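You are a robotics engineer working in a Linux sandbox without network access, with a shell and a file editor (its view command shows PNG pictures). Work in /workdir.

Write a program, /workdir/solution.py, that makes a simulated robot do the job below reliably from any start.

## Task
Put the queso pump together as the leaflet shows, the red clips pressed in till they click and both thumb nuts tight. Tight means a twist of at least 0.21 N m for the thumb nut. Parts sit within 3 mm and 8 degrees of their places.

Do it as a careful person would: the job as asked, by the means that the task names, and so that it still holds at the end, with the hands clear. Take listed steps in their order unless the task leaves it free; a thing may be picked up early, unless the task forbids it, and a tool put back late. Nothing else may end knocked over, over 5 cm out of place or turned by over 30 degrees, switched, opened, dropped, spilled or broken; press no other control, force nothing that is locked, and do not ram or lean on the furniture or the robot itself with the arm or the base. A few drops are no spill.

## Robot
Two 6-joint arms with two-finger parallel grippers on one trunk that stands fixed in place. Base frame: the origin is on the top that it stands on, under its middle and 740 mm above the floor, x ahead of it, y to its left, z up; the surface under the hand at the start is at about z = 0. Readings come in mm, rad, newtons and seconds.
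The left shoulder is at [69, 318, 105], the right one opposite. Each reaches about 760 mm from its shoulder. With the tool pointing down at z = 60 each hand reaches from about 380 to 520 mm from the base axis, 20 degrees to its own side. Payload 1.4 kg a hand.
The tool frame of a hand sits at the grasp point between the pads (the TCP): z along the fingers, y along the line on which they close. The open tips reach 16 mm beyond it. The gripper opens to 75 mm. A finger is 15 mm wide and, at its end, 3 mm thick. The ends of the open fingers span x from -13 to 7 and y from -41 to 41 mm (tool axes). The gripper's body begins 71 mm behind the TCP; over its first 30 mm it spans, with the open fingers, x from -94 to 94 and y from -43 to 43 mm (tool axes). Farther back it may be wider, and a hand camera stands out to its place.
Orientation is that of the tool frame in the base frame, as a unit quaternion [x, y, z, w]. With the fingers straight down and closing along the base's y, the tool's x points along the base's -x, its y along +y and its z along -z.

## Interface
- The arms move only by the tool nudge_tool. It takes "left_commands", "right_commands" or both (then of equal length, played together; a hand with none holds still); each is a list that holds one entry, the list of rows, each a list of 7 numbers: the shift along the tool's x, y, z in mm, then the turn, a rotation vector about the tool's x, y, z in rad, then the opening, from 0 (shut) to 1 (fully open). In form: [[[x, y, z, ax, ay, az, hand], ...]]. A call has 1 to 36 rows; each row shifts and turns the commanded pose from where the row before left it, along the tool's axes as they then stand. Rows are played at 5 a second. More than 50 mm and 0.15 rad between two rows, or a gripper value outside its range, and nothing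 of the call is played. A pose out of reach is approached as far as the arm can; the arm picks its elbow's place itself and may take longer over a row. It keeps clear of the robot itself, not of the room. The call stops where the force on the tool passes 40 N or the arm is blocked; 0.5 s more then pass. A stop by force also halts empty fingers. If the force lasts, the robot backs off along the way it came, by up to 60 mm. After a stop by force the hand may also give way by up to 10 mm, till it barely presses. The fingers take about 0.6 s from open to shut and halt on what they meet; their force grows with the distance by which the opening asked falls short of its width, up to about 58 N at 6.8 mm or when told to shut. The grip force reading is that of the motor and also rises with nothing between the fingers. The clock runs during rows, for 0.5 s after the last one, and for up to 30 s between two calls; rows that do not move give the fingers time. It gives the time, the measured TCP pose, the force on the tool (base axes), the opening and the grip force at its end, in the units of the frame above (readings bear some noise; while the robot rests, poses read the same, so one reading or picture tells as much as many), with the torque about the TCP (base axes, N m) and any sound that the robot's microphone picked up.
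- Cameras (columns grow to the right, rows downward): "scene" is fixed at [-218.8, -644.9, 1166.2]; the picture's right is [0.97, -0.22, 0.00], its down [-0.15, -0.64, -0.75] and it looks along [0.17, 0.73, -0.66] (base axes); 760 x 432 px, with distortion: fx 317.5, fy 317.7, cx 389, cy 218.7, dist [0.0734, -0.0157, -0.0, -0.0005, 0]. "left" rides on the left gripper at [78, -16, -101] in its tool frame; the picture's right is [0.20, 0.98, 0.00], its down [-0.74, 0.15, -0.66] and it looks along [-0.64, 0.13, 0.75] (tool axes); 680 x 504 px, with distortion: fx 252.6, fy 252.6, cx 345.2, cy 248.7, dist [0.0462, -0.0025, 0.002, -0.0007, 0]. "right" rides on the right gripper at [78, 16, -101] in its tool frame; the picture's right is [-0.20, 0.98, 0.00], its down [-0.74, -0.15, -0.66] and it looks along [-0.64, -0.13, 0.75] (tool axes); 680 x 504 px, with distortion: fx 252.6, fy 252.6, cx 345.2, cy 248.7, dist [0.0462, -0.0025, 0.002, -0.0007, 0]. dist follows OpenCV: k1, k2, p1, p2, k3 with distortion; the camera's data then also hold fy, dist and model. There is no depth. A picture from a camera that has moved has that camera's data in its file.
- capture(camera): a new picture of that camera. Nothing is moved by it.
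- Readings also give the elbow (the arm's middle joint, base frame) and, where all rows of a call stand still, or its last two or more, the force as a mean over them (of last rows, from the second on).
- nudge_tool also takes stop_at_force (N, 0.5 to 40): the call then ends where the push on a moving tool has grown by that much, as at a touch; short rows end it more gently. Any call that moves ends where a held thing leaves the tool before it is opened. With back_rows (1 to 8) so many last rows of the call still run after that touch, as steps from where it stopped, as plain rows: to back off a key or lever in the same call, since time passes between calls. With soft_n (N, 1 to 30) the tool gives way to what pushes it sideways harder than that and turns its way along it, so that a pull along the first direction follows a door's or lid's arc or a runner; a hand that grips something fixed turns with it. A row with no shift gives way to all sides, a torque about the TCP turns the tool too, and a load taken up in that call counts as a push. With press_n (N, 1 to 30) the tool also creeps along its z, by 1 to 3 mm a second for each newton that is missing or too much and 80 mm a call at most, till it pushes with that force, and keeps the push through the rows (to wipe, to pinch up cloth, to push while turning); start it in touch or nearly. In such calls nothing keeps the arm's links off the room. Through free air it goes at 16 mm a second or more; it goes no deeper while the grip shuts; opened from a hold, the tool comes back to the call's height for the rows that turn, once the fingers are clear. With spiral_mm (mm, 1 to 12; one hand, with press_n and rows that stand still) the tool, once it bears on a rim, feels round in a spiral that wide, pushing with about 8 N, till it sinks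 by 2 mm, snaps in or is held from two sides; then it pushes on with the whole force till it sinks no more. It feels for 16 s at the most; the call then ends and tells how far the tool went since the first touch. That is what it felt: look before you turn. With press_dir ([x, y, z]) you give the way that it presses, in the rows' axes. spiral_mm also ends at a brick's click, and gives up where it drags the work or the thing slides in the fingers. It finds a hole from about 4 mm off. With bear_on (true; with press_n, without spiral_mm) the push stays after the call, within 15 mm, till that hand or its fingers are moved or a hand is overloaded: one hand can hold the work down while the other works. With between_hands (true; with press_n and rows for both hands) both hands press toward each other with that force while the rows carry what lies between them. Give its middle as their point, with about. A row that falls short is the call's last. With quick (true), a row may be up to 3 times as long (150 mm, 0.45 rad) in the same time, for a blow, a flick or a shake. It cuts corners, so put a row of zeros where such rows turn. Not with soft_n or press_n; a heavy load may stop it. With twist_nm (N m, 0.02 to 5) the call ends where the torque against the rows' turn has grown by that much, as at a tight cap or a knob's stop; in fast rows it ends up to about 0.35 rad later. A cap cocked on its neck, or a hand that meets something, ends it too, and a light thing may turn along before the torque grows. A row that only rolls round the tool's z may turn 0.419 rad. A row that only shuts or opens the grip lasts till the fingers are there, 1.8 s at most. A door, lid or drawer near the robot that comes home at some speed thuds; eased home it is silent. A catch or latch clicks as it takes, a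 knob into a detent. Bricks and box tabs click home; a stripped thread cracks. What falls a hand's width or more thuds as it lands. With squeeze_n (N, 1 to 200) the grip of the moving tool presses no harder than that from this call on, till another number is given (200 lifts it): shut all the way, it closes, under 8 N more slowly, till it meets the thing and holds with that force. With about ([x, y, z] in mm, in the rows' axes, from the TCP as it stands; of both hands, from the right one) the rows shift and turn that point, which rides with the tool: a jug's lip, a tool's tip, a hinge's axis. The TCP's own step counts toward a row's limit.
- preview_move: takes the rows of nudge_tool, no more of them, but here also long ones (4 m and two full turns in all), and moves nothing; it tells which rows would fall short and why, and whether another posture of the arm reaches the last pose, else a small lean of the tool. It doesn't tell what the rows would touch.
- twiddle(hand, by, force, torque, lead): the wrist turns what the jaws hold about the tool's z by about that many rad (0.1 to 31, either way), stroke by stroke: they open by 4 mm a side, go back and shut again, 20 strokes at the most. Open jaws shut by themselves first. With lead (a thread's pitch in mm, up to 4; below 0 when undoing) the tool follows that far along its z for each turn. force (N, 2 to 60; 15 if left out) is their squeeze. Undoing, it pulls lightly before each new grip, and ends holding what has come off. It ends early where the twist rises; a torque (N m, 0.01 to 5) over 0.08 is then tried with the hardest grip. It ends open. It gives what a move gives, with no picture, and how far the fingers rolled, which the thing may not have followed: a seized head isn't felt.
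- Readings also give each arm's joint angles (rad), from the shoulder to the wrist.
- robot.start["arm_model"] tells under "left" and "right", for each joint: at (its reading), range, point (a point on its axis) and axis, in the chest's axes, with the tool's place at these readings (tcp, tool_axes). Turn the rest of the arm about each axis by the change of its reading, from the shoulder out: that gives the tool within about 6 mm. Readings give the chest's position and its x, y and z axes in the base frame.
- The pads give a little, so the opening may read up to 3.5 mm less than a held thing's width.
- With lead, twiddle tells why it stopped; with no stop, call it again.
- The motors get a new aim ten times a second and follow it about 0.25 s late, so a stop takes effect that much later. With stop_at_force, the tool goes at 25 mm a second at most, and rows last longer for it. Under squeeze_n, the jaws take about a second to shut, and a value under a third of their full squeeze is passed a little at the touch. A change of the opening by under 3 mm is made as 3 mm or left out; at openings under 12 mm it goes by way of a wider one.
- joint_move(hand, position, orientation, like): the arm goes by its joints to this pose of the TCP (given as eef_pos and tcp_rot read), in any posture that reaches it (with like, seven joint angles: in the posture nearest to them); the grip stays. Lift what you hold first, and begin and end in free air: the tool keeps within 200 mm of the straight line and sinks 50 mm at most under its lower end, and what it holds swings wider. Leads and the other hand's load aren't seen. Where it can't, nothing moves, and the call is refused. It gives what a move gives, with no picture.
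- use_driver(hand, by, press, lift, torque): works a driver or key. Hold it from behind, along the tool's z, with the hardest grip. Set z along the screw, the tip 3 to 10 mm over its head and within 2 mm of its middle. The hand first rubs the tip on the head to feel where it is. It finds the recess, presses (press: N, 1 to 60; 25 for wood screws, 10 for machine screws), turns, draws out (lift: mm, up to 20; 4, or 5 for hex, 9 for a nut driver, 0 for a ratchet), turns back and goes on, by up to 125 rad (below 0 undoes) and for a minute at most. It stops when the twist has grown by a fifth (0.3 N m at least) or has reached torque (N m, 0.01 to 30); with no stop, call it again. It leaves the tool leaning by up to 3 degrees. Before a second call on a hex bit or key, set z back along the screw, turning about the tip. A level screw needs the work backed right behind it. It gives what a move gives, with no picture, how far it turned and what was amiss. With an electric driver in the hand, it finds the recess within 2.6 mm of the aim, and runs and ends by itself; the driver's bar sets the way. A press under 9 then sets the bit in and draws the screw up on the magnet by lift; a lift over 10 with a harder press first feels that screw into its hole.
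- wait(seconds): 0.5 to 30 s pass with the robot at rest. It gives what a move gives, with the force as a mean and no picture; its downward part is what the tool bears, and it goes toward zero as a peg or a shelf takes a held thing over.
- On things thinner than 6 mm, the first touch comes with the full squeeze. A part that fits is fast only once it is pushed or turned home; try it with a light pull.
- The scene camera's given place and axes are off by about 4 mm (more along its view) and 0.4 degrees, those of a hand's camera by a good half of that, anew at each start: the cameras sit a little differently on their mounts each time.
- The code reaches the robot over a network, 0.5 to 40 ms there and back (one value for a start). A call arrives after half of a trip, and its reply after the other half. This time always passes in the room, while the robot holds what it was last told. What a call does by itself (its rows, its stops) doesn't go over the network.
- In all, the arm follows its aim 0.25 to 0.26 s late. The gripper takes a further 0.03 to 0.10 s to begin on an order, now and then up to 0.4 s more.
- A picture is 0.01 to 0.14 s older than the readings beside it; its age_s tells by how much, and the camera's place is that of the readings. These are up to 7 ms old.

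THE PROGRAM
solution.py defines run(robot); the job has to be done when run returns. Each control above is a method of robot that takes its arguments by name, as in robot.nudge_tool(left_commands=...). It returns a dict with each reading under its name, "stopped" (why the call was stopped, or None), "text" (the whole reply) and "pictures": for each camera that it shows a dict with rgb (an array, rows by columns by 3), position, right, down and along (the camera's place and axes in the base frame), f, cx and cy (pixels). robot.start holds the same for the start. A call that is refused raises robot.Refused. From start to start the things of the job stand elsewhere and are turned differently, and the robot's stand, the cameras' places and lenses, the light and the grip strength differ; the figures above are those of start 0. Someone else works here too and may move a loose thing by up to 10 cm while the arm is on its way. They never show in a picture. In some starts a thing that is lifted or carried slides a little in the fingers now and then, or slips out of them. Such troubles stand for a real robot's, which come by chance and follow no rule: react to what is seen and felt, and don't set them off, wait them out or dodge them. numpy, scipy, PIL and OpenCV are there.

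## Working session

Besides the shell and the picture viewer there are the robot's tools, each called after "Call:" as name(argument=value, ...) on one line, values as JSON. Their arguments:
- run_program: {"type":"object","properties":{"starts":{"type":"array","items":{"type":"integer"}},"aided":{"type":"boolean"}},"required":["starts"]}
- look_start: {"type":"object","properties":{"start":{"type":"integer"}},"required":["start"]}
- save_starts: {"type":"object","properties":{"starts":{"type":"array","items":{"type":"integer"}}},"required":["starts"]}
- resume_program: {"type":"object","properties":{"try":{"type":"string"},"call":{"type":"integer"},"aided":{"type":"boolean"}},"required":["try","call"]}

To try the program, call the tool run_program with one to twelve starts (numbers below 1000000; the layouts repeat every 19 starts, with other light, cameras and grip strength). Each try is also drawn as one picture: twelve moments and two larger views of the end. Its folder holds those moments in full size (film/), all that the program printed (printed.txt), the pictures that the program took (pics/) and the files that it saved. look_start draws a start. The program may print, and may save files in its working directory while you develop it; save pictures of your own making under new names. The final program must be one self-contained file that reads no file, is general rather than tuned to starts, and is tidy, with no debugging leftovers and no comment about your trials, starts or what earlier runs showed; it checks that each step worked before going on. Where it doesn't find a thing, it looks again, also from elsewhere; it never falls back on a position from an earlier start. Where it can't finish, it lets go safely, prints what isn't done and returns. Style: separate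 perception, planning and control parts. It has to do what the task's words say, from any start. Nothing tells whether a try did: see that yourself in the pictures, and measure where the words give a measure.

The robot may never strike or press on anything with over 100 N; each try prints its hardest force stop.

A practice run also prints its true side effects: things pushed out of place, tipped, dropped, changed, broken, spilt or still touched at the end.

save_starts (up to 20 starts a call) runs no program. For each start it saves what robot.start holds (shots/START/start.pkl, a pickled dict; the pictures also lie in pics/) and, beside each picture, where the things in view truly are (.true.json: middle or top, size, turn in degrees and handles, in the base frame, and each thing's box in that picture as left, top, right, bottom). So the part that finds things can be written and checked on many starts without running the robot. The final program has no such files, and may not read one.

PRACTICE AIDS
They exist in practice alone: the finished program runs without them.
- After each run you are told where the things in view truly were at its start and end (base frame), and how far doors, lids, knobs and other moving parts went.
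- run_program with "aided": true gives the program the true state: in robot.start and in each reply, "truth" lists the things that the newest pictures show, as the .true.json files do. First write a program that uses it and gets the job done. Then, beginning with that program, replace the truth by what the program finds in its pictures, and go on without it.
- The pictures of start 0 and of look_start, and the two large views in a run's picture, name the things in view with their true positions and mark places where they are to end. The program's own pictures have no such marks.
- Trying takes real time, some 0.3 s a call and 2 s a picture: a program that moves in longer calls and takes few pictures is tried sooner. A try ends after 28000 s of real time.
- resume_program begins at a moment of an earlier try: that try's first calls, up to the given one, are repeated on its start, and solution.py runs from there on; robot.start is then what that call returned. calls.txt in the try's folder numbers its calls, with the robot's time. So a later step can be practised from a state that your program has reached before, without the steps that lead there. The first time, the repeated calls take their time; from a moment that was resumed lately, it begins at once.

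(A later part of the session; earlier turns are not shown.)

```bash
cd /workdir && cat src/30_kinematics.py src/40_picture.py src/42_housing.py
```

```text
# ----------------------------------------------------------------------------------------------
# Kinematics
# ----------------------------------------------------------------------------------------------

# An arm with its upper arm upright and the tool straight ahead: each joint's axis and its
# place from the joint before.  All angles in this program count from that posture.
AXES = (Z, Y, Y, Y, Z, X)
LINKS = np.array([(0, 0, 0), (20, 0, 105), (0, 0, 264), (245, 0, 60), (74, 0, 0), (0, 0, 0)], float)
TOOL = shift((166.3, 0, -44)) @ turn(Y, np.pi / 2)
UPRIGHT_READING = np.array([0, 0, np.pi / 2, 0, np.pi / 2, 0])
READ_JOINTS = [0, 1, 3, 4, 5, 6]
MIRROR = {'left': np.array([-1, 1, 1, 1, 1, -1]), 'right': np.array([1, 1, 1, 1, -1, 1])}
FOOT = {'left': np.array([60.0, 300.0, 0.0]), 'right': np.array([60.0, -300.0, 0.0])}
# The weight of each link in N, and its middle in that link's frame.
WEIGHTS = ((1, 14.4, (0, 0, 132)), (2, 9.6, (122, 0, 30)), (3, 4.6, (37, 0, 20)),
           (4, 3.9, (35, 0, 0)), (5, 6.9, (66, 0, 0)))
STIFFNESS = np.array([80.0, 80.0, 80.0, 10.0, 10.0, 10.0])


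def link_frames(joints):
    """The frames of the six links and of the tool, from the arm's foot."""
    frames, frame = [], np.eye(4)
    for index, (axis, link) in enumerate(zip(AXES, LINKS)):
        frame = frame @ shift(link) @ turn(axis, joints[..., index])
        frames.append(frame)
    return frames + [frame @ TOOL]


def joints_for(tools):
    """The angles that put the tool at poses taken from the arm's foot; NaN where too far."""
    hands = tools @ inverse(TOOL)
    x, y, z = np.moveaxis(place_of(hands), -1, 0)
    swing = np.arctan2(y, x)
    wrist = turn(Z, -swing) @ hands
    pitch = np.arctan2(-wrist[..., 2, 0], wrist[..., 0, 0]) % (2 * np.pi)
    pitch = np.where(pitch > 1.25 * np.pi, pitch - 2 * np.pi, pitch)
    out = np.hypot(x, y) - LINKS[1, 0] - LINKS[4, 0] * np.cos(pitch)
    up = z - LINKS[1, 2] + LINKS[4, 0] * np.sin(pitch)
    upper, fore, span = norm(LINKS[2]), norm(LINKS[3]), np.hypot(out, up)
    with np.errstate(invalid='ignore'):
        shoulder = np.arctan2(out, up) - np.arccos((upper ** 2 + span ** 2 - fore ** 2) / (2 * upper * span))
        elbow = np.arccos((span ** 2 - upper ** 2 - fore ** 2) / (2 * upper * fore))
    elbow = elbow - np.arctan2(LINKS[3, 0], LINKS[3, 2])
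    return np.stack([swing, shoulder, elbow, pitch - shoulder - elbow,
                     np.arcsin(np.clip(wrist[..., 1, 0], -1, 1)),
                     np.arctan2(-wrist[..., 1, 2], wrist[..., 1, 1])], axis=-1)


def jacobian(joints):
    """How the tool turns (rows 0 to 2) and shifts (rows 3 to 5) with each joint."""
    frames = link_frames(joints)
    axes = np.array([frame[:3, :3] @ axis for frame, axis in zip(frames, AXES)])
    return np.c_[axes, np.cross(axes, place_of(frames[6]) - place_of(np.array(frames[:6])))].T


def gravity_torques(joints):
    """What the arm's own weight puts on each joint, in N m."""
    frames = link_frames(joints)
    torques = np.zeros(np.shape(joints))
    for link, weight, middle in WEIGHTS:
        for index in range(1, link + 1):
            lever = apply(frames[link], middle) - place_of(frames[index])
            axis = frames[index][..., :3, :3] @ AXES[index]
            torques[..., index] += np.sum(np.cross(lever, -weight * Z) * axis, -1) / 1000
    return torques


class ArmModel:
    """One arm, with the errors that lie between its motors' readings and its true pose.

    The errors come six at a time: the joints' zeros, the turn and shift of the arm's foot,
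    those of the camera's mount, the joints' give in rad per N m, and their play.
    """

    GIVE = np.array([0, 0.6, 0.5, 4, 3, 3]) * 1e-3
    PLAY = np.array([0.15, 0.15, 0.15, 0.15, 0.11, 0.07]) * DEG
    USUAL = np.r_[np.zeros(7), -0.85 * DEG, np.zeros(10), GIVE, PLAY]
    SPREAD = np.r_[np.array([1, 1, 1, 3, 3, 3, 0.3, 0.3, 0.1]) * DEG, 12, 6, 5,
                   np.full(3, 0.3 * DEG), np.full(3, 2.0), GIVE / 2 + 1e-5, PLAY / 2]

    def __init__(self, side, ranges, mount, sample_picture):
        self.side, self.mount, self.sample_picture = side, mount, sample_picture
        limits = (np.array(ranges)[READ_JOINTS].T - UPRIGHT_READING) * MIRROR[side]
        self.low, self.high = limits.min(0), limits.max(0)
        self.errors = self.USUAL.copy()

    @property
    def foot(self):
        return shift(FOOT[self.side] + self.errors[9:12]) @ turn(self.errors[6:9])

    @property
    def camera(self):
        """The camera's pose in the tool frame."""
        return moved(self.mount, self.errors[12:18], place_of(self.mount))

    def slip(self, joints, heading):
        """True angles less read ones, after the motors last went the way of heading (-1 to 1)."""
        load = gravity_torques(joints)
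        slack = np.clip(load / 0.05 - heading, -1, 1)
        return self.errors[:6] + self.errors[18:24] * load + self.errors[24:] * slack

    def tool(self, joints):
        return self.foot @ link_frames(joints)[6]

    def solve(self, tools):
        return joints_for(inverse(self.foot) @ tools)

    def room(self, joints):
        """How far true angles stay from the nearest limit; below zero if out of reach."""
        zero = self.errors[:6]
        room = np.minimum(joints - self.low - np.maximum(zero, 0), self.high + np.minimum(zero, 0) - joints)
        return np.nan_to_num(room.min(-1), nan=-1.0)

    def raised(self, joints, height):
        """The posture with the tool higher by so much and the wrist's joints as they were."""
        joints = joints.copy()
        for _ in range(4):
            joints[1:3] += np.linalg.lstsq(jacobian(joints)[3:, 1:3], height / 4 * Z, rcond=None)[0]
        return joints
# ----------------------------------------------------------------------------------------------
# Perception: pictures and edges
# ----------------------------------------------------------------------------------------------

def stated_pose(shot):
    """The pose of a camera as the robot states it."""
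    pose = shift(shot['position'])
    left, _, right = np.linalg.svd(np.array([shot['right'], shot['down'], shot['along']], float).T)
    pose[:3, :3] = left @ right
    return pose


class Picture:
    """A picture with its lens; one from a hand also keeps the readings of that moment."""

    def __init__(self, shot, arm=None, motors=None, heading=None, opening=None):
        self.rgb = np.asarray(shot['rgb'])
        self.size = np.array(self.rgb.shape[1::-1])
        self.focus = np.array([shot['f'], shot.get('fy', shot['f'])], float)
        self.centre = np.array([shot['cx'], shot['cy']], float)
        self.distortion = np.array(shot.get('dist', np.zeros(5)), float)
        self.stated = stated_pose(shot)
        self.arm, self.motors, self.heading, self.opening = arm, motors, heading, opening
        self.place_camera()

    @staticmethod
    def imagined(arm, joints):
        """A stand-in for the picture that an arm would take in a posture."""
        picture = copy(arm.sample_picture)
        picture.arm, picture.motors, picture.heading, picture.opening = arm, joints - arm.errors[:6], 0.0, FULL_OPENING
        picture.place_camera()
        return picture

    def place_camera(self):
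        """Works out the camera's pose from the arm's calibration as it now stands."""
        self.pose = self.stated
        if self.arm:
            self.tool = self.arm.tool(self.motors + self.arm.slip(self.motors, self.heading))
            self.pose = self.tool @ self.arm.camera
        self.from_world = inverse(self.pose)

    @property
    def eye(self):
        return place_of(self.pose)

    def pixels(self, points):
        """Where points show; those behind the camera fall far outside the picture."""
        local = apply(self.from_world, points)
        flat = local[..., :2] / np.maximum(local[..., 2:], 0.01)
        x, y = np.moveaxis(np.clip(flat, -3, 3), -1, 0)
        k1, k2, p1, p2, k3 = self.distortion
        r2 = np.minimum(x * x + y * y, 4)
        gain = 1 + r2 * (k1 + r2 * (k2 + r2 * k3))
        bent = np.stack([x * gain + 2 * p1 * x * y + p2 * (r2 + 2 * x * x),
                         y * gain + 2 * p2 * x * y + p1 * (r2 + 2 * y * y)], axis=-1)
        return np.clip(flat, -9, 9) * self.focus + (bent - np.clip(flat, -3, 3)) * self.focus + self.centre

    def shows(self, points, screens=()):
        """Whether points lie in the picture, hidden neither by the hand nor by (body, pose) screens."""
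        pixels = self.pixels(points)
        shown = ((pixels > 3) & (pixels < self.size - 4)).all(-1)
        screens = [(body, pose, 0.0) for body, pose in screens]
        if self.arm:
            screens.append((hand_body(round(self.opening)), self.tool, 0.8))
        for body, pose, grown in screens:
            back = inverse(pose)
            shown[shown] = ~body.hides(apply(back, points[shown]), apply(back, self.eye), grown)
        return shown

    def sample(self, pixels, image=None, smooth=cv2.INTER_LINEAR):
        """An image's values at a two-dimensional array of pixel places."""
        image = self.rgb if image is None else image
        return cv2.remap(image, pixels.astype('f4'), None, smooth, borderMode=cv2.BORDER_REPLICATE).astype('f4')

    def edges_of(self, body, pose, screens=()):
        """A body's edge points in view: their places, pixels, normals and lengths in the picture."""
        points, pieces = body.edges(apply(inverse(pose), self.eye))
        points, pieces = apply(pose, points), pieces @ pose[:3, :3].T
        shown = self.shows(points, screens)
        points, pixels = points[shown], self.pixels(points[shown])
        along = (self.pixels(points + pieces[shown] / 10) - pixels) * 10
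        return points, pixels, unit(along)[:, ::-1] * (-1, 1), norm(along, axis=1)

    def nearest_edges(self, pixels, normals, span):
        """How far along each normal the likeliest edge within a span lies, and how clear it is."""
        offsets = np.arange(-span - 1, span + 1.01, 0.5)
        line = pixels[:, None] + offsets[:, None] * normals[:, None]
        aside = (normals[:, ::-1] * (-1, 1))[:, None]
        left, middle, right = (self.sample(line + k * aside, smooth=cv2.INTER_CUBIC) for k in (-1, 0, 1))
        profile = (left + middle + right) / 3
        across = norm(profile[:, 2:] - profile[:, :-2], axis=2)
        lengthwise = norm(left - right, axis=2)[:, 2:-2] / 2
        before, here, after = across[:, :-2], across[:, 1:-1], across[:, 2:]
        contrast = (here - 0.8 * lengthwise - 1.5) / (4 + 0.06 * profile[:, 2:-2].mean(2))
        clarity = np.where((here >= before) & (here >= after), np.maximum(contrast, 0), 0)
        best = (np.sqrt(clarity) * np.exp(-0.5 * (offsets[2:-2] / (0.55 * span)) ** 2)).argmax(1)
        before, here, after, clarity = (a[np.arange(len(best)), best] for a in (before, here, after, clarity))
        between_samples = 0.25 * (before - after) / np.minimum(before - 2 * here + after, -1e-6)
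        return offsets[2:-2][best] + np.clip(between_samples, -0.3, 0.3), np.minimum(clarity, 1)


class EdgeSearch:
    """Tells how well edge points match a picture, for every shift of up to reach pixels."""

    DIRECTIONS = 8

    def __init__(self, picture, pixels, reach):
        self.reach = reach
        self.low = np.maximum(pixels.min(0).astype(int), 0) - reach - 1
        high = np.maximum(np.minimum(pixels.max(0).astype(int), picture.size) + reach + 3, self.low + 2 * reach + 2)
        grid = np.stack(np.meshgrid(*map(np.arange, self.low, high)), -1)
        window = cv2.GaussianBlur(picture.sample(grid), (0, 0), 0.7)
        gx, gy = (cv2.Sobel(window, -1, *order, scale=1 / 8) for order in ((1, 0), (0, 1)))
        xx, xy, yy = ((a * b).sum(2) for a, b in ((gx, gx), (gx, gy), (gy, gy)))
        slopes = np.array([np.sqrt(np.maximum(xx * c * c + 2 * xy * c * s + yy * s * s, 0))
                           for c, s in ring(1, around(self.DIRECTIONS) / 2)], 'f4')
        clear = np.maximum(slopes - np.roll(slopes, self.DIRECTIONS // 2, 0) - 1, 0)
        maps = np.tanh(clear / (5 + 0.09 * window.mean(2)))
        self.windows = np.lib.stride_tricks.sliding_window_view(maps, (2 * reach + 1,) * 2, axis=(1, 2))

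    def scores(self, pixels, normals, lengths):
        """The length of edge that is matched, by the shift's row and column."""
        x, y = np.clip(np.round(pixels - self.low).astype(int) - self.reach, 0, np.subtract(self.windows.shape[2:0:-1], 1)).T
        angles = np.arctan2(normals[:, 1], normals[:, 0])
        direction = np.round(angles / np.pi * self.DIRECTIONS).astype(int) % self.DIRECTIONS
        return np.tensordot(lengths.astype('f4'), self.windows[direction, y, x], 1)


@dataclass
class Fit:
    """A body's pose as pictures give it, and the share of its edges that they bear out."""
    pose: np.ndarray
    support: float = 0.0
    length: float = 0.0
    information: np.ndarray = None

    @property
    def merit(self):
        """Ranks rival fits: edges that are borne out count for it, those that are not against."""
        return (self.support - 0.3) * self.length


def fit_edges(body, pose, pictures, spread, spans=(4, 3, 2, 2), screens=(), axes=np.eye(4), prior=None):
    """Moves a body till its edges lie on those of the pictures.

    spread says how far it may turn about and shift along the given axes from the prior pose.
    Several pictures may each be off by a little, as their cameras are not placed exactly.
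    """
    prior = pose if prior is None else prior
    count = len(pictures)
    to_axes = np.kron(np.eye(2), axes[:3, :3].T) / np.asarray(spread, float)[:, None]
    stiffness = np.eye(6 + 2 * count) * (1.0 if count > 1 else 1e6)
    stiffness[:6, :6] = to_axes.T @ to_axes
    nudges = np.zeros((count, 2))
    for span in spans:
        middle, rates, misses, clarity, lengths = apply(pose, body.middle), [], [], [], []
        for index, picture in enumerate(pictures):
            points, pixels, normals, length = picture.edges_of(body, pose, screens)
            if len(points):
                miss, clear = picture.nearest_edges(pixels + nudges[index], normals, span)
                local = apply(picture.from_world, points)
                slope = np.c_[normals, -np.sum(normals * local[:, :2], 1) / local[:, 2]]
                slope = (slope * picture.focus[0] / local[:, 2:]) @ picture.pose[:3, :3].T
                rate = np.c_[np.cross(points - middle, slope), slope, np.zeros((len(points), 2 * count))]
                rate[:, 6 + 2 * index:8 + 2 * index] = normals
                rates.append(rate), misses.append(miss), clarity.append(clear), lengths.append(length)
        if not rates:
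            return Fit(pose)
        rates, misses, clarity, lengths = map(np.concatenate, (rates, misses, clarity, lengths))
        strain = np.r_[step_between(prior, pose, body.middle), nudges.ravel()]
        step = np.zeros(len(strain))
        for _ in range(4):
            agreement = 1 / (1 + ((misses - rates @ step) / (0.25 * span)) ** 2)
            weights = clarity * agreement ** 2 * np.minimum(lengths / 3, 1) / (0.15 * span) ** 2
            information = rates.T @ (rates * weights[:, None])
            step = np.linalg.solve(information + stiffness, rates.T @ (weights * misses) - stiffness @ strain)
        pose, nudges = moved(pose, step[:6], middle), nudges + step[6:].reshape(-1, 2)
    borne_out = clarity * np.exp(-0.5 * ((misses - rates @ step) / 0.7) ** 2)
    return Fit(pose, lengths @ borne_out / lengths.sum(), lengths.sum(), information[:6, :6])


def slide_onto_edges(body, pose, picture, reach, screens=(), scales=(1,), yaws=(0,)):
    """A body's pose, swung about the camera by up to reach pixels to where its edges match best.

    Its distance from the camera is tried at the given scales, and its turn with the given yaws.
    """
    points, pixels, normals, lengths = picture.edges_of(body, pose, screens)
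    if len(points) < 10:
        return pose
    middle = points.mean(0)
    changes = [moved(np.eye(4), np.r_[yaw * Z, (scale - 1) * (middle - picture.eye)], middle) for scale in scales for yaw in yaws]
    pixels = picture.pixels(apply(np.array(changes), points))
    search = EdgeSearch(picture, np.vstack(pixels), reach)
    scores = np.array([search.scores(variant, normals, lengths) for variant in pixels])
    best, row, column = np.unravel_index(scores.argmax(), scores.shape)
    local = apply(picture.from_world, middle)
    offset = np.r_[(np.array([column, row]) - reach) / picture.focus, 0]
    return picture.pose @ turn_between(unit(local), unit(local + offset * local[2])) @ picture.from_world @ changes[best] @ pose


class Grid:
    """Cells on a level plane, onto which pictures are laid out as seen from above."""

    def __init__(self, low, high, cell):
        self.low, self.cell = np.asarray(low, float), cell
        self.places = np.stack(np.meshgrid(*(np.arange(a, b, cell) for a, b in zip(low, high)), indexing='ij'), -1)

    def lay_out(self, picture, height, screens=()):
        """The colours that a picture shows for the cells at a height, and where it shows any."""
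        points = np.dstack([self.places, np.broadcast_to(height, self.places.shape[:2])])
        shown = picture.shows(points.reshape(-1, 3), screens).reshape(points.shape[:2])
        toward = picture.eye - points
        return picture.sample(picture.pixels(points)), shown & (toward[..., 2] > 0.4 * norm(toward, axis=2))

    def stamp(self, outlines, radius):
        """A square pattern of cells around the origin, 1 within the convex outlines."""
        half = int(radius / self.cell)
        pattern = np.zeros((2 * half + 1, 2 * half + 1), 'f4')
        for outline in outlines:
            cells = np.round((outline[:, ::-1] / self.cell + half) * 16).astype('i4')
            cv2.fillConvexPoly(pattern, cv2.convexHull(cells), 1, shift=4)
        return pattern

    def clear(self, values, corners):
        """Sets the values of the cells within a convex outline to zero."""
        cells = np.round((corners - self.low)[:, ::-1] / self.cell).astype('i4')
        cv2.fillConvexPoly(values, cv2.convexHull(cells), 0)

    def best_match(self, values, pattern, yaws):
        """The score and the level pose with which a pattern matches the cells' values best."""
        best = (-np.inf, None)
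        for yaw in yaws:
            spin = cv2.getRotationMatrix2D((len(pattern) // 2,) * 2, yaw / DEG, 1)
            scores = cv2.filter2D(values, -1, cv2.warpAffine(pattern, spin, pattern.shape), borderType=cv2.BORDER_CONSTANT)
            if scores.max() > best[0]:
                cell = np.unravel_index(scores.argmax(), scores.shape)
                best = (scores.max(), shift((*self.places[cell], 0)) @ turn(Z, yaw))
        return best
# ----------------------------------------------------------------------------------------------
# Perception: the board and the housing, and the arms' calibration on them
# ----------------------------------------------------------------------------------------------

FREE = (0.15, 0.15, 0.15, 30, 30, 30)
LEVEL = (1e-3, 1e-3, 0.2, 30, 30, 0.1)
FIXED = (1e-3, 1e-3, 1e-3, 0.1, 0.1, 0.1)
WORK_AREA = ((30, -560), (560, 780))


def is_brown(colours):
    red, green, blue = np.moveaxis(colours + 4, -1, 0)
    return (red > 1.3 * blue) & (red > 1.14 * green) & (red < 1.7 * green) & (green > 1.08 * blue)


def search_board(pictures):
    """The board's pose, from where brown gives way to other colours; None if nowhere."""
    grid = Grid(np.subtract(WORK_AREA[0], (0, 60)), WORK_AREA[1], 4.0)
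    votes, views = 0.0, 0.5
    for picture in pictures:
        colours, shown = grid.lay_out(picture, BOARD_TOP)
        votes, views = votes + np.where(is_brown(colours), 1, -1) * shown, views + shown
    rims = [grid.stamp([rectangle(-out, 330, -330 - out, 330 + out)], 490) for out in (-30, 0, 30)]
    pattern = 2 * rims[1] - rims[0] - rims[2]
    score, near_edge = grid.best_match((votes / views).astype('f4'), pattern, np.arange(-14, 15) * DEG)
    return near_edge @ shift(270 * X) if score > 0.15 * np.abs(pattern).sum() else None


def sight(body, guess, picture, reach, screens=()):
    """A large body's fit in one picture near a guessed pose, or None if it doesn't show clearly."""
    wide = (np.arange(0.88, 1.13, 0.04), np.arange(-8, 9, 4) * DEG) if reach > 12 else ()
    start = slide_onto_edges(body, guess, picture, reach, screens, *wide) if reach else guess
    spans = (6, 4, 3, 2, 2) if wide else (4, 3, 2, 2)
    fit = fit_edges(body, start, [picture], FREE if reach else np.divide(FREE, 10), spans, screens)
    return fit if fit.support > 0.6 and fit.length > 350 else None


def search_housing(pictures, board):
    """Looks all over the board for the bright rim of the race; gives the best picture and fit."""
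    grid = Grid(place_of(board)[:2] - (330, 380), place_of(board)[:2] + (110, 380), 3.0)
    rim = grid.stamp([solid[:, :2] for solid in HOUSING.solids if solid[:, 2].max() == RACE_TOP], 125)
    rim = cv2.GaussianBlur(rim, (0, 0), 0.7) - cv2.GaussianBlur(rim, (0, 0), 2.5)
    for height in BOARD_TOP + np.array([0, 16, -16]):
        matches = []
        for picture in pictures:
            colours, shown = grid.lay_out(picture, height + RACE_TOP, [(LEAFLET, board @ LEAFLET_ON_BOARD)])
            light = np.log(colours[..., 2] + 10)
            ridges = np.clip((light - cv2.GaussianBlur(light, (0, 0), 3)) / 0.2, -1, 1) * shown
            matches.append((*grid.best_match(ridges.astype('f4'), rim, around(48)), picture))
        matches.sort(key=lambda match: -match[0])
        found = [(picture, sight(HOUSING, shift(height * Z) @ pose, picture, 16)) for _, pose, picture in matches[:5]]
        found = [(picture, fit) for picture, fit in found if fit and fit.support > 0.75]
        if found:
            return max(found, key=lambda pair: pair[1].support * pair[1].length ** 0.2)
    return None, None


class Calibration:
    """Fits an arm's errors, and the poses of some landmarks, to that arm's sightings of them."""

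    UNEXPLAINED = np.diag(np.r_[np.full(3, 0.09 * DEG), np.full(3, 0.3)] ** 2)

    def __init__(self, arm):
        self.arm = arm
        self.poses, self.guesses, self.spreads = {}, {}, {}
        self.sightings = []

    def landmark(self, body, pose, spread):
        self.poses[body], self.guesses[body], self.spreads[body] = pose, pose, spread

    def add(self, body, picture, fit):
        to_camera = np.kron(np.eye(2), picture.from_world[:3, :3])
        doubt = to_camera @ np.linalg.inv(fit.information + 1e-4 * np.eye(6)) @ to_camera.T
        point = apply(inverse(fit.pose) @ picture.pose, 200 * Z)
        lever = np.eye(6)
        lever[3:, :3] = np.cross(np.eye(3), (picture.from_world @ fit.pose)[:3, :3] @ (point - body.middle)).T
        whiten = np.linalg.cholesky(np.linalg.inv(4 * lever @ doubt @ lever.T + self.UNEXPLAINED)).T
        self.sightings.append((body, picture, picture.from_world @ fit.pose, point, whiten))

    def misses(self, unknowns):
        """What the sightings leave unexplained with these errors and steps of the landmarks."""
        self.arm.errors, steps = np.split(unknowns, [len(self.arm.USUAL)])
        for (body, guess), step in zip(self.guesses.items(), steps.reshape(-1, 6)):
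            self.poses[body] = moved(guess, step, place_of(guess))
        bodies, pictures, seen, points, whiten = zip(*self.sightings)
        motors, headings = np.array([p.motors for p in pictures]), np.array([p.heading for p in pictures])
        cameras = self.arm.tool(motors + self.arm.slip(motors, headings)) @ self.arm.camera
        expected = inverse(cameras) @ np.array([self.poses[body] for body in bodies])
        misses = step_between(seen @ shift(points), expected @ shift(points), np.zeros(3))
        return (np.array(whiten) @ misses[..., None])[..., 0]

    def solve(self):
        steps = [step_between(guess, self.poses[body], np.zeros(3)) for body, guess in self.guesses.items()]
        unknowns = np.concatenate([self.arm.errors, *steps])
        usual = np.r_[self.arm.USUAL, np.zeros(6 * len(steps))]
        spread = np.concatenate([self.arm.SPREAD, *self.spreads.values()])
        for attempt in range(3):
            misses = self.misses(unknowns)
            trust = 1 / np.sqrt(1 + np.sum(misses ** 2, 1, keepdims=True) / 16) if attempt else 1.0
            rates = np.array([(trust * (self.misses(unknowns + 1e-3 * probe) - misses) / 1e-3).ravel()
                              for probe in np.diag(spread)]).T
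            pull = rates.T @ (trust * misses).ravel() + (unknowns - usual) / spread
            unknowns = unknowns - spread * np.linalg.solve(rates.T @ rates + np.eye(len(spread)), pull)
        self.misses(unknowns)

    def pictures_of(self, wanted):
        return [picture for body, picture, *_ in self.sightings if body is wanted]

    def use_housing(self, pictures):
        """Adds each picture that shows the housing, those nearest to a known posture first."""
        waiting = [picture for picture in pictures if picture not in self.pictures_of(HOUSING)]
        while waiting:
            known = np.array([picture.motors for picture in self.pictures_of(HOUSING)])
            picture = min(waiting, key=lambda other: norm(known - other.motors, axis=1).min())
            waiting.remove(picture)
            picture.place_camera()
            fit = sight(HOUSING, self.poses[HOUSING], picture, 26 if len(known) < 4 else 12)
            if fit:
                self.add(HOUSING, picture, fit)
                self.solve()
        for picture in pictures:
            picture.place_camera()

    def use_board(self, pictures, screens):
        """Adds the board's edges as each picture shows them."""
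        self.sightings = [sighting for sighting in self.sightings if sighting[0] is not BOARD]
        for picture in pictures:
            fit = sight(BOARD, self.poses[BOARD], picture, 0, screens)
            if fit:
                self.add(BOARD, picture, fit)
        self.solve()
        for picture in pictures:
            picture.place_camera()
```

```bash
cd /workdir && cat src/44_site.py src/46_parts.py src/48_tracking.py
```

```text
# ----------------------------------------------------------------------------------------------
# Perception: what is known of the work place
# ----------------------------------------------------------------------------------------------

@dataclass(eq=False)
class Part:
    kind: Kind
    pose: np.ndarray
    seat: int = None                 # the index of its seat, once it is put in
    tight: bool = False
    close_ups: tuple = ()            # pictures that show it from near by, as it now lies

    @property
    def middle(self):
        return apply(self.pose, self.kind.body.middle)


@dataclass
class Site:
    board: np.ndarray
    housing: np.ndarray = None
    surveyed: bool = False
    parts: list = field(default_factory=list)       # all that are not in a hand
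    heaps: list = field(default_factory=list)       # outline and height of each layer of cloth

    @property
    def leaflet(self):
        return self.board @ LEAFLET_ON_BOARD

    @property
    def furniture(self):
        return [(HOUSING, self.housing), (LEAFLET, self.leaflet)]

    @property
    def area(self):
        """The corners of the ground on which parts may lie."""
        return place_of(self.board)[:2] - (400, 450), place_of(self.board)[:2] + (160, 450)

    def seat(self, kind, index):
        """Where a part is to go; the rotor's pins lie as the play on its shaft has left them."""
        for part in self.parts:
            if kind is ROLLER and part.kind is ROTOR and part.seat is not None:
                return part.pose @ inverse(ROTOR.seats[0]) @ kind.seats[index]
        return self.housing @ kind.seats[index]

    def open_seats(self, kind):
        taken = [part.seat for part in self.parts if part.kind is kind]
        return [index for index in range(len(kind.seats)) if index not in taken]

    def loose(self, kind=None):
        return [part for part in self.parts if part.seat is None and kind in (None, part.kind)]

    def move_housing(self, pose):
        """Takes a new pose of the housing, which carries along what is mounted in it."""
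        for part in self.parts:
            if part.seat is not None:
                part.pose = pose @ inverse(self.housing) @ part.pose
        self.housing = pose

    def bodies(self, without=None):
        """The housing and the parts, as (body, pose) pairs."""
        return [(HOUSING, self.housing)] + [(part.kind.body, part.pose) for part in self.parts if part is not without]

    def screens(self, point, without=None):
        """What may hide something at a point."""
        return [(body, pose) for body, pose in self.bodies(without)
                if norm(apply(pose, body.middle) - point) < body.radius + 120]

    def inside_board(self, points):
        """How far points lie inside the board's edge; below zero if off the board."""
        flat = (points[..., :2] - place_of(self.board)[:2]) @ self.board[:2, :2]
        return (np.array([270, 330]) - np.abs(flat)).min(-1)

    def surface(self, points):
        """The height of the board, or of the table beside it."""
        return np.where(self.inside_board(points) > 2, BOARD_TOP, 0.0)

    def depth(self, kind, poses):
        """How deep a part would stick in the board or the table; below zero if it floats."""
        skin = apply(poses, kind.skin)
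        return (self.surface(skin) - skin[..., 2]).max(-1)

    def settled(self, kind, poses):
        """Poses raised or lowered till the part touches the board or the table."""
        return shift(np.multiply.outer(self.depth(kind, poses), Z)) @ poses
# ----------------------------------------------------------------------------------------------
# Perception: loose parts
# ----------------------------------------------------------------------------------------------

def has_colour(name, colours):
    """Which cells of a laid-out picture have a colour; white and black go by the surroundings."""
    red, green, blue = np.moveaxis(colours + 4, -1, 0)
    if name == 'red':
        return (red > 1.9 * green) & (red > 1.9 * blue)
    if name == 'blue':
        return (blue > 1.25 * red) & (blue > 1.1 * green)
    if name == 'golden':
        return (green > 1.68 * blue) & (red > green) & (red < 1.8 * green)
    if name == 'white':
        surroundings = cv2.morphologyEx(green, cv2.MORPH_OPEN, np.ones((17, 17)))
        return (green > 1.25 * surroundings) & (red < 1.3 * blue) & (blue < 1.1 * red)
    surroundings = cv2.morphologyEx(green, cv2.MORPH_CLOSE, np.ones((37, 37)))
    black = (green < 0.66 * surroundings) & (red < 1.4 * blue) & (blue < 1.2 * red)
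    return black if name == 'black' else black | has_colour('golden', colours)


class Mosaic:
    """Pictures of an area, laid out as seen from above."""

    def __init__(self, pictures, site, area, cell=2.0):
        self.grid, self.views = Grid(*area, cell), []
        self.floor = BOARD_TOP * np.clip(1 + site.inside_board(self.grid.places) / 18, 0, 1)
        coarse = Grid(*area, 6.0)
        points = np.dstack([coarse.places, site.surface(coarse.places) + 12])
        for picture in pictures:
            shown = coarse.lay_out(picture, points[..., 2], site.furniture)[1]
            weight = shown * np.minimum(1, 250 / norm(points - picture.eye, axis=2)) ** 2
            self.views.append((picture, cv2.resize(weight.astype('f4'), self.floor.shape[::-1])))

    def share(self, colour, heights):
        """For each cell, the share of the views in which it has a colour; near views count more."""
        points = np.dstack([self.grid.places, np.broadcast_to(heights, self.floor.shape)])
        votes, views = 0.0, 0.15
        for picture, weight in self.views:
            pixels = picture.pixels(points[::3, ::3])
            pixels = cv2.warpAffine(pixels, np.eye(2, 3) * 3, weight.shape[::-1], borderMode=cv2.BORDER_REPLICATE)
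            votes, views = votes + weight * has_colour(colour, picture.sample(pixels)), views + weight
        return (votes / views).astype('f4')


def find_cloth(pictures, site):
    """Layers of the large red heap, from where all views agree on it."""
    centre = place_of(site.board)[:2]
    mosaic = Mosaic(pictures, site, (centre - (400, 700), centre + (200, 520)), 6.0)
    heaps, below = [], 1
    for height in range(10, 170, 25):
        red = mosaic.share('red', height) > 0.6
        below = cv2.morphologyEx(red.astype('u1') & below, cv2.MORPH_OPEN, np.ones((9, 9)))
        for outline in cv2.findContours(below, cv2.RETR_EXTERNAL, cv2.CHAIN_APPROX_SIMPLE)[0]:
            heaps.append((mosaic.grid.places[outline[:, 0, 1], outline[:, 0, 0]], height + 12))
    return heaps


def search_parts(kind, count, mosaic, site):
    """Looks for up to so many more parts of a kind, and enters them in the site."""
    grid, pictures = mosaic.grid, [picture for picture, _ in mosaic.views]
    colour, marks, height = kind.mark
    share = mosaic.share(colour, (BOARD_TOP if kind.large else mosaic.floor) + height)
    taken = [apply(part.pose, solid) for part in site.parts for solid in part.kind.body.solids]
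    taken += [apply(site.leaflet @ shift(-18 * X), LEAFLET.corners)]
    taken += [ring(68, around(12), foot[:2]) for foot in (*FOOT.values(), np.zeros(2))]
    for corners in taken + [outline for outline, _ in site.heaps[:1] if colour == 'red']:
        grid.clear(share, corners[:, :2])
    inner = grid.stamp(marks, norm(np.vstack(marks), axis=1).max() + 16)
    outer = cv2.dilate(inner, np.ones((13, 13))) - cv2.dilate(inner, np.ones((5, 5)))
    pattern = inner / inner.sum() - outer / outer.sum()
    fits = []
    for _ in range(count + 5):
        score, spot = grid.best_match(share, pattern, around(90) if kind.large else [0])
        if score < 0.12 or sum(fit.support > 0.6 for fit in fits) == count:
            break
        fit = locate(kind, spot, pictures, site)
        known = [part.middle for part in site.parts] + [apply(other.pose, kind.body.middle) for other in fits]
        if fit and all(norm(middle - apply(fit.pose, kind.body.middle)) > 12 for middle in known):
            fits.append(fit)
            grid.clear(share, apply(fit.pose, kind.body.corners)[:, :2])
        for mark in marks:
            grid.clear(share, apply(spot, lifted(mark, 0))[:, :2])
    site.parts += [Part(kind, fit.pose) for fit in sorted(fits, key=lambda fit: -fit.support)[:count]]


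def best_views(middle, radius, pictures, screens, count=4):
    """The nearest pictures that show most of a ball, from directions that differ."""
    probes = middle + 0.6 * radius * np.vstack([np.eye(3), -np.eye(3)[:2], np.zeros(3)])
    toward = np.array([picture.eye for picture in pictures]) - middle
    worth = np.array([picture.shows(probes, screens).mean() ** 3 for picture in pictures]) / norm(toward, axis=1)
    worth[worth < max(0.3 * worth.max(), 4e-4)] = 0
    chosen = []
    while len(chosen) < count and worth.any():
        best = worth.argmax()
        chosen.append(pictures[best])
        worth *= np.clip(norm(unit(toward) - unit(toward[best]), axis=1) / 0.5, 0, 1)
    return chosen


def likeliest(body, poses, pictures, reach, screens=(), count=4):
    """Those of some poses whose edges match best, each shifted by up to reach (x, y, z) to do so."""
    offsets = np.stack(np.meshgrid(*(np.linspace(-r, r, 2 * round(r / 1.5) + 1) for r in reach)), -1).reshape(-1, 3)
    middles = apply(poses, body.middle)
    totals = np.zeros((len(poses), len(offsets)))
    for picture in pictures:
        moves = np.round(picture.pixels(middles.mean(0) + offsets) - picture.pixels(middles.mean(0))).astype(int)
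        search = EdgeSearch(picture, np.vstack(picture.pixels(apply(poses, body.corners))), np.abs(moves).max() + 1)
        for total, pose in zip(totals, poses):
            _, pixels, normals, lengths = picture.edges_of(body, pose, screens)
            scores = cv2.dilate(search.scores(pixels, normals, lengths), np.ones((2, 2))) - 0.3 * lengths.sum()
            total += scores[moves[:, 1] + search.reach, moves[:, 0] + search.reach]
    return [shift(offsets[totals[best].argmax()]) @ poses[best] for best in np.argsort(-totals.max(1))[:count]]


def at_rest(kind, fit, pictures, screens, site):
    """A fit made again on the condition that the part rests flat; None if it doesn't."""
    ups = [fit.pose[:3, :3] @ kind.symmetries[:, :3, :3] @ rest[2, :3] for rest in kind.rests]
    up = max(np.vstack(ups), key=lambda direction: direction[2])
    middle = apply(fit.pose, kind.body.middle)
    if not kind.alike and abs(fit.pose[2, 2]) < 0.5:
        up = unit(Z - fit.pose[:3, 2] * fit.pose[2, 2])
    flat = site.settled(kind, moved(fit.pose, np.r_[turn_of(turn_between(up, Z)), 0, 0, 0], middle))
    if up[2] < np.cos(14 * DEG) or norm(apply(flat, kind.body.middle) - middle) > 8:
        return None
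    resting = fit_edges(kind.body, flat, pictures, (0.003, 0.003, 0.2, 8, 8, 0.5), (4, 3, 2, 2), screens)
    return resting if resting.support > fit.support - 0.06 else None


def above_ground(kind, fit, pictures, screens, site):
    """A fit made again, nearer to the camera, if it has the part sticking in the ground."""
    depth = site.depth(kind, fit.pose)
    if depth < 1:
        return fit
    toward = unit(np.mean([picture.eye for picture in pictures], 0) - place_of(fit.pose))
    return fit_edges(kind.body, shift(depth * toward / toward[2]) @ fit.pose, pictures, (0.06, 0.06, 0.1, 3, 3, 0.4), (4, 3, 2, 2), screens)


def truest_twin(kind, fit, pictures, screens):
    """Of a fit and those of the turns that look much like it, the one that is borne out best."""
    about = shift(kind.body.middle)
    fits = [fit_edges(kind.body, fit.pose @ about @ twin @ inverse(about), pictures, (0.1, 0.1, 0.1, 3, 3, 3), (4, 3, 2, 2), screens)
            for twin in kind.twins]
    return max([fit] + fits, key=lambda other: other.merit)


def locate(kind, spot, pictures, site):
    """The fit of a part that lies about a spot, however it is turned; None if there is none."""
    body = kind.body
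    middle = apply(spot, body.middle * kind.large) * (1, 1, 0)
    middle[2] = site.surface(middle) + body.middle[2]
    screens = site.screens(middle)
    views = best_views(middle, body.radius, pictures, screens)
    if not views:
        return None
    if kind.large:
        flat = turn(Z, yaw_of(spot) + np.array([-3, 0, 3, 177, 180, 183]) * DEG)
        leaning = np.vstack([turn(axis, 6 * DEG) @ flat[1::3] for axis in lifted(ring(1, around(6)), 0)])
    else:
        flat, leaning = kind.lying(12 * DEG), kind.tumbled(20 * DEG)
    best = Fit(spot)
    for turns, reach in ((flat, (9, 9, 3)), (leaning, (9, 9, 6))):
        best = best_fit(body, site.settled(kind, kind.laid(turns, middle, 0)), views, reach, screens, best)
        if best.support > 0.6 and abs(site.inside_board(middle)) > body.radius + 8:
            break
    else:
        nudged = [moved(best.pose, np.r_[axis, 0, 0, 0], apply(best.pose, body.middle))
                  for axis in np.vstack([np.eye(3), -np.eye(3)]) * 2.5 / body.radius]
        best = best_fit(body, np.array(nudged), views, (3, 3, 3), screens, best)
    best = truest_twin(kind, best, views, screens)
    resting = at_rest(kind, best, views, screens, site)
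    propped = abs(site.inside_board(middle)) < body.radius + 8
    if best.support < (0.55 if resting or propped else 0.72):
        return None
    best = resting or above_ground(kind, best, views, screens, site)
    if kind is COVER:
        best.pose = max(best.pose, best.pose @ turn(Z, np.pi), key=lambda pose: skirt_shine(pose, pictures, screens))
    return best


def best_fit(body, poses, views, reach, screens, rival):
    fits = [fit_edges(body, pose, views, (0.25, 0.25, 0.25, 5, 5, 5), (4, 3, 3, 2, 2), screens)
            for pose in likeliest(body, poses, views[:3], reach, screens)]
    return max(fits + [rival], key=lambda fit: fit.merit)


def skirt_shine(pose, pictures, screens):
    """How clearly a line shows on the cover's plate where its skirt would lie behind it."""
    def skirt(radius):
        half = np.vstack([ring(radius, np.linspace(25, 60, 20) * DEG), np.c_[np.linspace(-50, -25, 20), np.full(20, radius)]])
        return apply(pose, lifted(np.vstack([half, half * (1, -1)]), 24))
    lines = np.array([skirt(radius) for radius in (47, 51, 53, 57)])
    shine = 0.0
    for picture in best_views(apply(pose, 24 * Z), 60, pictures, screens, 6):
        inner, first, second, outer = np.log(picture.sample(picture.pixels(lines))[..., 2] + 5)
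        shine += np.clip(first + second - inner - outer, -0.05, 0.05)[picture.shows(lines[1], screens)].sum() ** 2
    return shine
# ----------------------------------------------------------------------------------------------
# Perception: following things that have been found
# ----------------------------------------------------------------------------------------------

def follow_housing(picture, site, held=()):
    """The housing's pose as a picture shows it.  If it has been moved, the site is told."""
    screens = [(part.kind.body, part.pose) for part in site.parts] + list(held)
    start = slide_onto_edges(HOUSING, site.housing, picture, 6, screens)
    fit = fit_edges(HOUSING, start, [picture], (0.004, 0.004, 0.02, 3, 3, 0.8), (4, 3, 2, 2), screens, prior=site.housing)
    if fit.length < 300:
        return site.housing
    if fit.support < 0.5:
        raise Astray('the housing is not where it was')
    step = step_between(site.housing, fit.pose, 70 * Z) * (0, 0, 1, 1, 1, 0)
    if norm(step * (0, 0, 80, 1, 1, 0)) > 1.0:
        site.move_housing(moved(site.housing, step, place_of(site.housing)))
    return fit.pose


def register(picture, site, held=()):
    """Puts a picture's camera where the housing in it says; gives the way back to the arm's frame."""
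    back = follow_housing(picture, site, held)
    back = back @ inverse(site.housing)
    picture.pose, picture.tool = inverse(back) @ picture.pose, inverse(back) @ picture.tool
    picture.from_world = inverse(picture.pose)
    return back


def follow_rotor(pictures, site, held=()):
    """Corrects the pose of the mounted rotor within its play; its rollers go along."""
    rotor = next(part for part in site.parts if part.kind is ROTOR)
    screens = site.screens(rotor.middle, rotor) + list(held)
    fit = fit_edges(ROTOR.body, rotor.pose, pictures, (0.002, 0.002, 0.02, 0.25, 0.25, 0.1), (3, 2, 2), screens)
    if fit.support > 0.4:
        for part in site.parts:
            if part.kind is ROLLER and part.seat is not None:
                part.pose = fit.pose @ inverse(rotor.pose) @ part.pose
        rotor.pose = fit.pose


def follow_part(part, pictures, site, twins=False):
    """Corrects the pose of a loose part from pictures; tells whether the last one still shows it."""
    kind, screens = part.kind, site.screens(part.middle, part)
    start = likeliest(kind.body, part.pose[None], pictures, (7.5, 7.5, 0), screens)[0]
    fit = fit_edges(kind.body, start, pictures, (0.06, 0.06, 0.1, 3, 3, 1.5), (5, 4, 3, 2, 2), screens)
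    if twins:
        fit = truest_twin(kind, fit, pictures, screens)
    fit = at_rest(kind, fit, pictures, screens, site) or above_ground(kind, fit, pictures, screens, site)
    last = fit_edges(kind.body, fit.pose, pictures[-1:], (0.03, 0.03, 0.03, 2, 2, 1), (4, 3, 2), screens)
    there = fit.support > 0.56 and (last.support > 0.45 or last.length < 40)
    if there:
        part.pose = fit.pose
    return there


def follow_held(kind, grasp, picture):
    """The grasp as a picture shows it, which differs if the part has slid; None if it's gone."""
    pose = picture.tool @ inverse(grasp.pose)
    stayed = fit_edges(kind.body, pose, [picture], (0.006, 0.006, 0.006, 0.3, 0.3, 0.3), (3, 2, 2))
    best = fit_edges(kind.body, pose, [picture], (0.05, 0.15, 0.05, 3, 1, 3), (6, 4, 3, 2, 2), axes=picture.tool)
    if best.support < 0.65:
        pinch = apply(picture.tool, 10 * Z)
        tried = np.array([moved(pose, np.r_[angle * picture.tool[:3, 1], 0, 0, 0], pinch)
                          for angle in np.arange(-60, 61, 4 if kind.large else 10) * DEG])
        fits = [fit_edges(kind.body, start, [picture], (0.05, 0.15, 0.05, 3, 1, 3), (4, 3, 2, 2), axes=picture.tool)
                for start in likeliest(kind.body, tried, [picture], (9, 9, 0))]
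        best = max(fits + [best], key=lambda fit: fit.merit)
    if stayed.support > best.support - 0.06:
        best = stayed
    return Grasp(inverse(best.pose) @ picture.tool, grasp.width, 0.0, grasp.mounting_cost) if best.support > 0.42 else None


def first_held(reach, kind, picture):
    """The grasp just after the fingers have shut, when the part still has its old height."""
    planned, found = inverse(reach.grasp.pose), inverse(picture.tool) @ reach.pose
    step = step_between(planned, found, kind.body.middle) * (0, 1, 0, 1, 0, 1)
    pose = picture.tool @ moved(planned, step, apply(planned, kind.body.middle))
    fit = fit_edges(kind.body, pose, [picture], (0.012, 0.012, 0.05, 2, 2, 0.5), (5, 4, 3, 2, 2))
    return Grasp(inverse(fit.pose if fit.support > 0.5 else pose) @ picture.tool, reach.grasp.width, 0.0, reach.grasp.mounting_cost)


def fit_at_seat(part, seat, pictures, site):
    """The fit of a part that has been put in: in its seat, or wherever it has stuck on the way."""
    kind, screens = part.kind, site.screens(part.middle, part)
    higher = shift(np.outer(np.arange(0, kind.entry + 5, 2.5), site.housing[:3, 2])) @ seat
    fits = [fit_edges(kind.body, start, pictures, (0.03, 0.03, 0.06, 0.7, 0.7, 1.5), (4, 3, 2, 2), screens)
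            for start in [part.pose, *likeliest(kind.body, higher, pictures, (1.5, 1.5, 0), screens, 2)]]
    return max(fits, key=lambda fit: fit.support + 0.08 * (fit is fits[0]))
```

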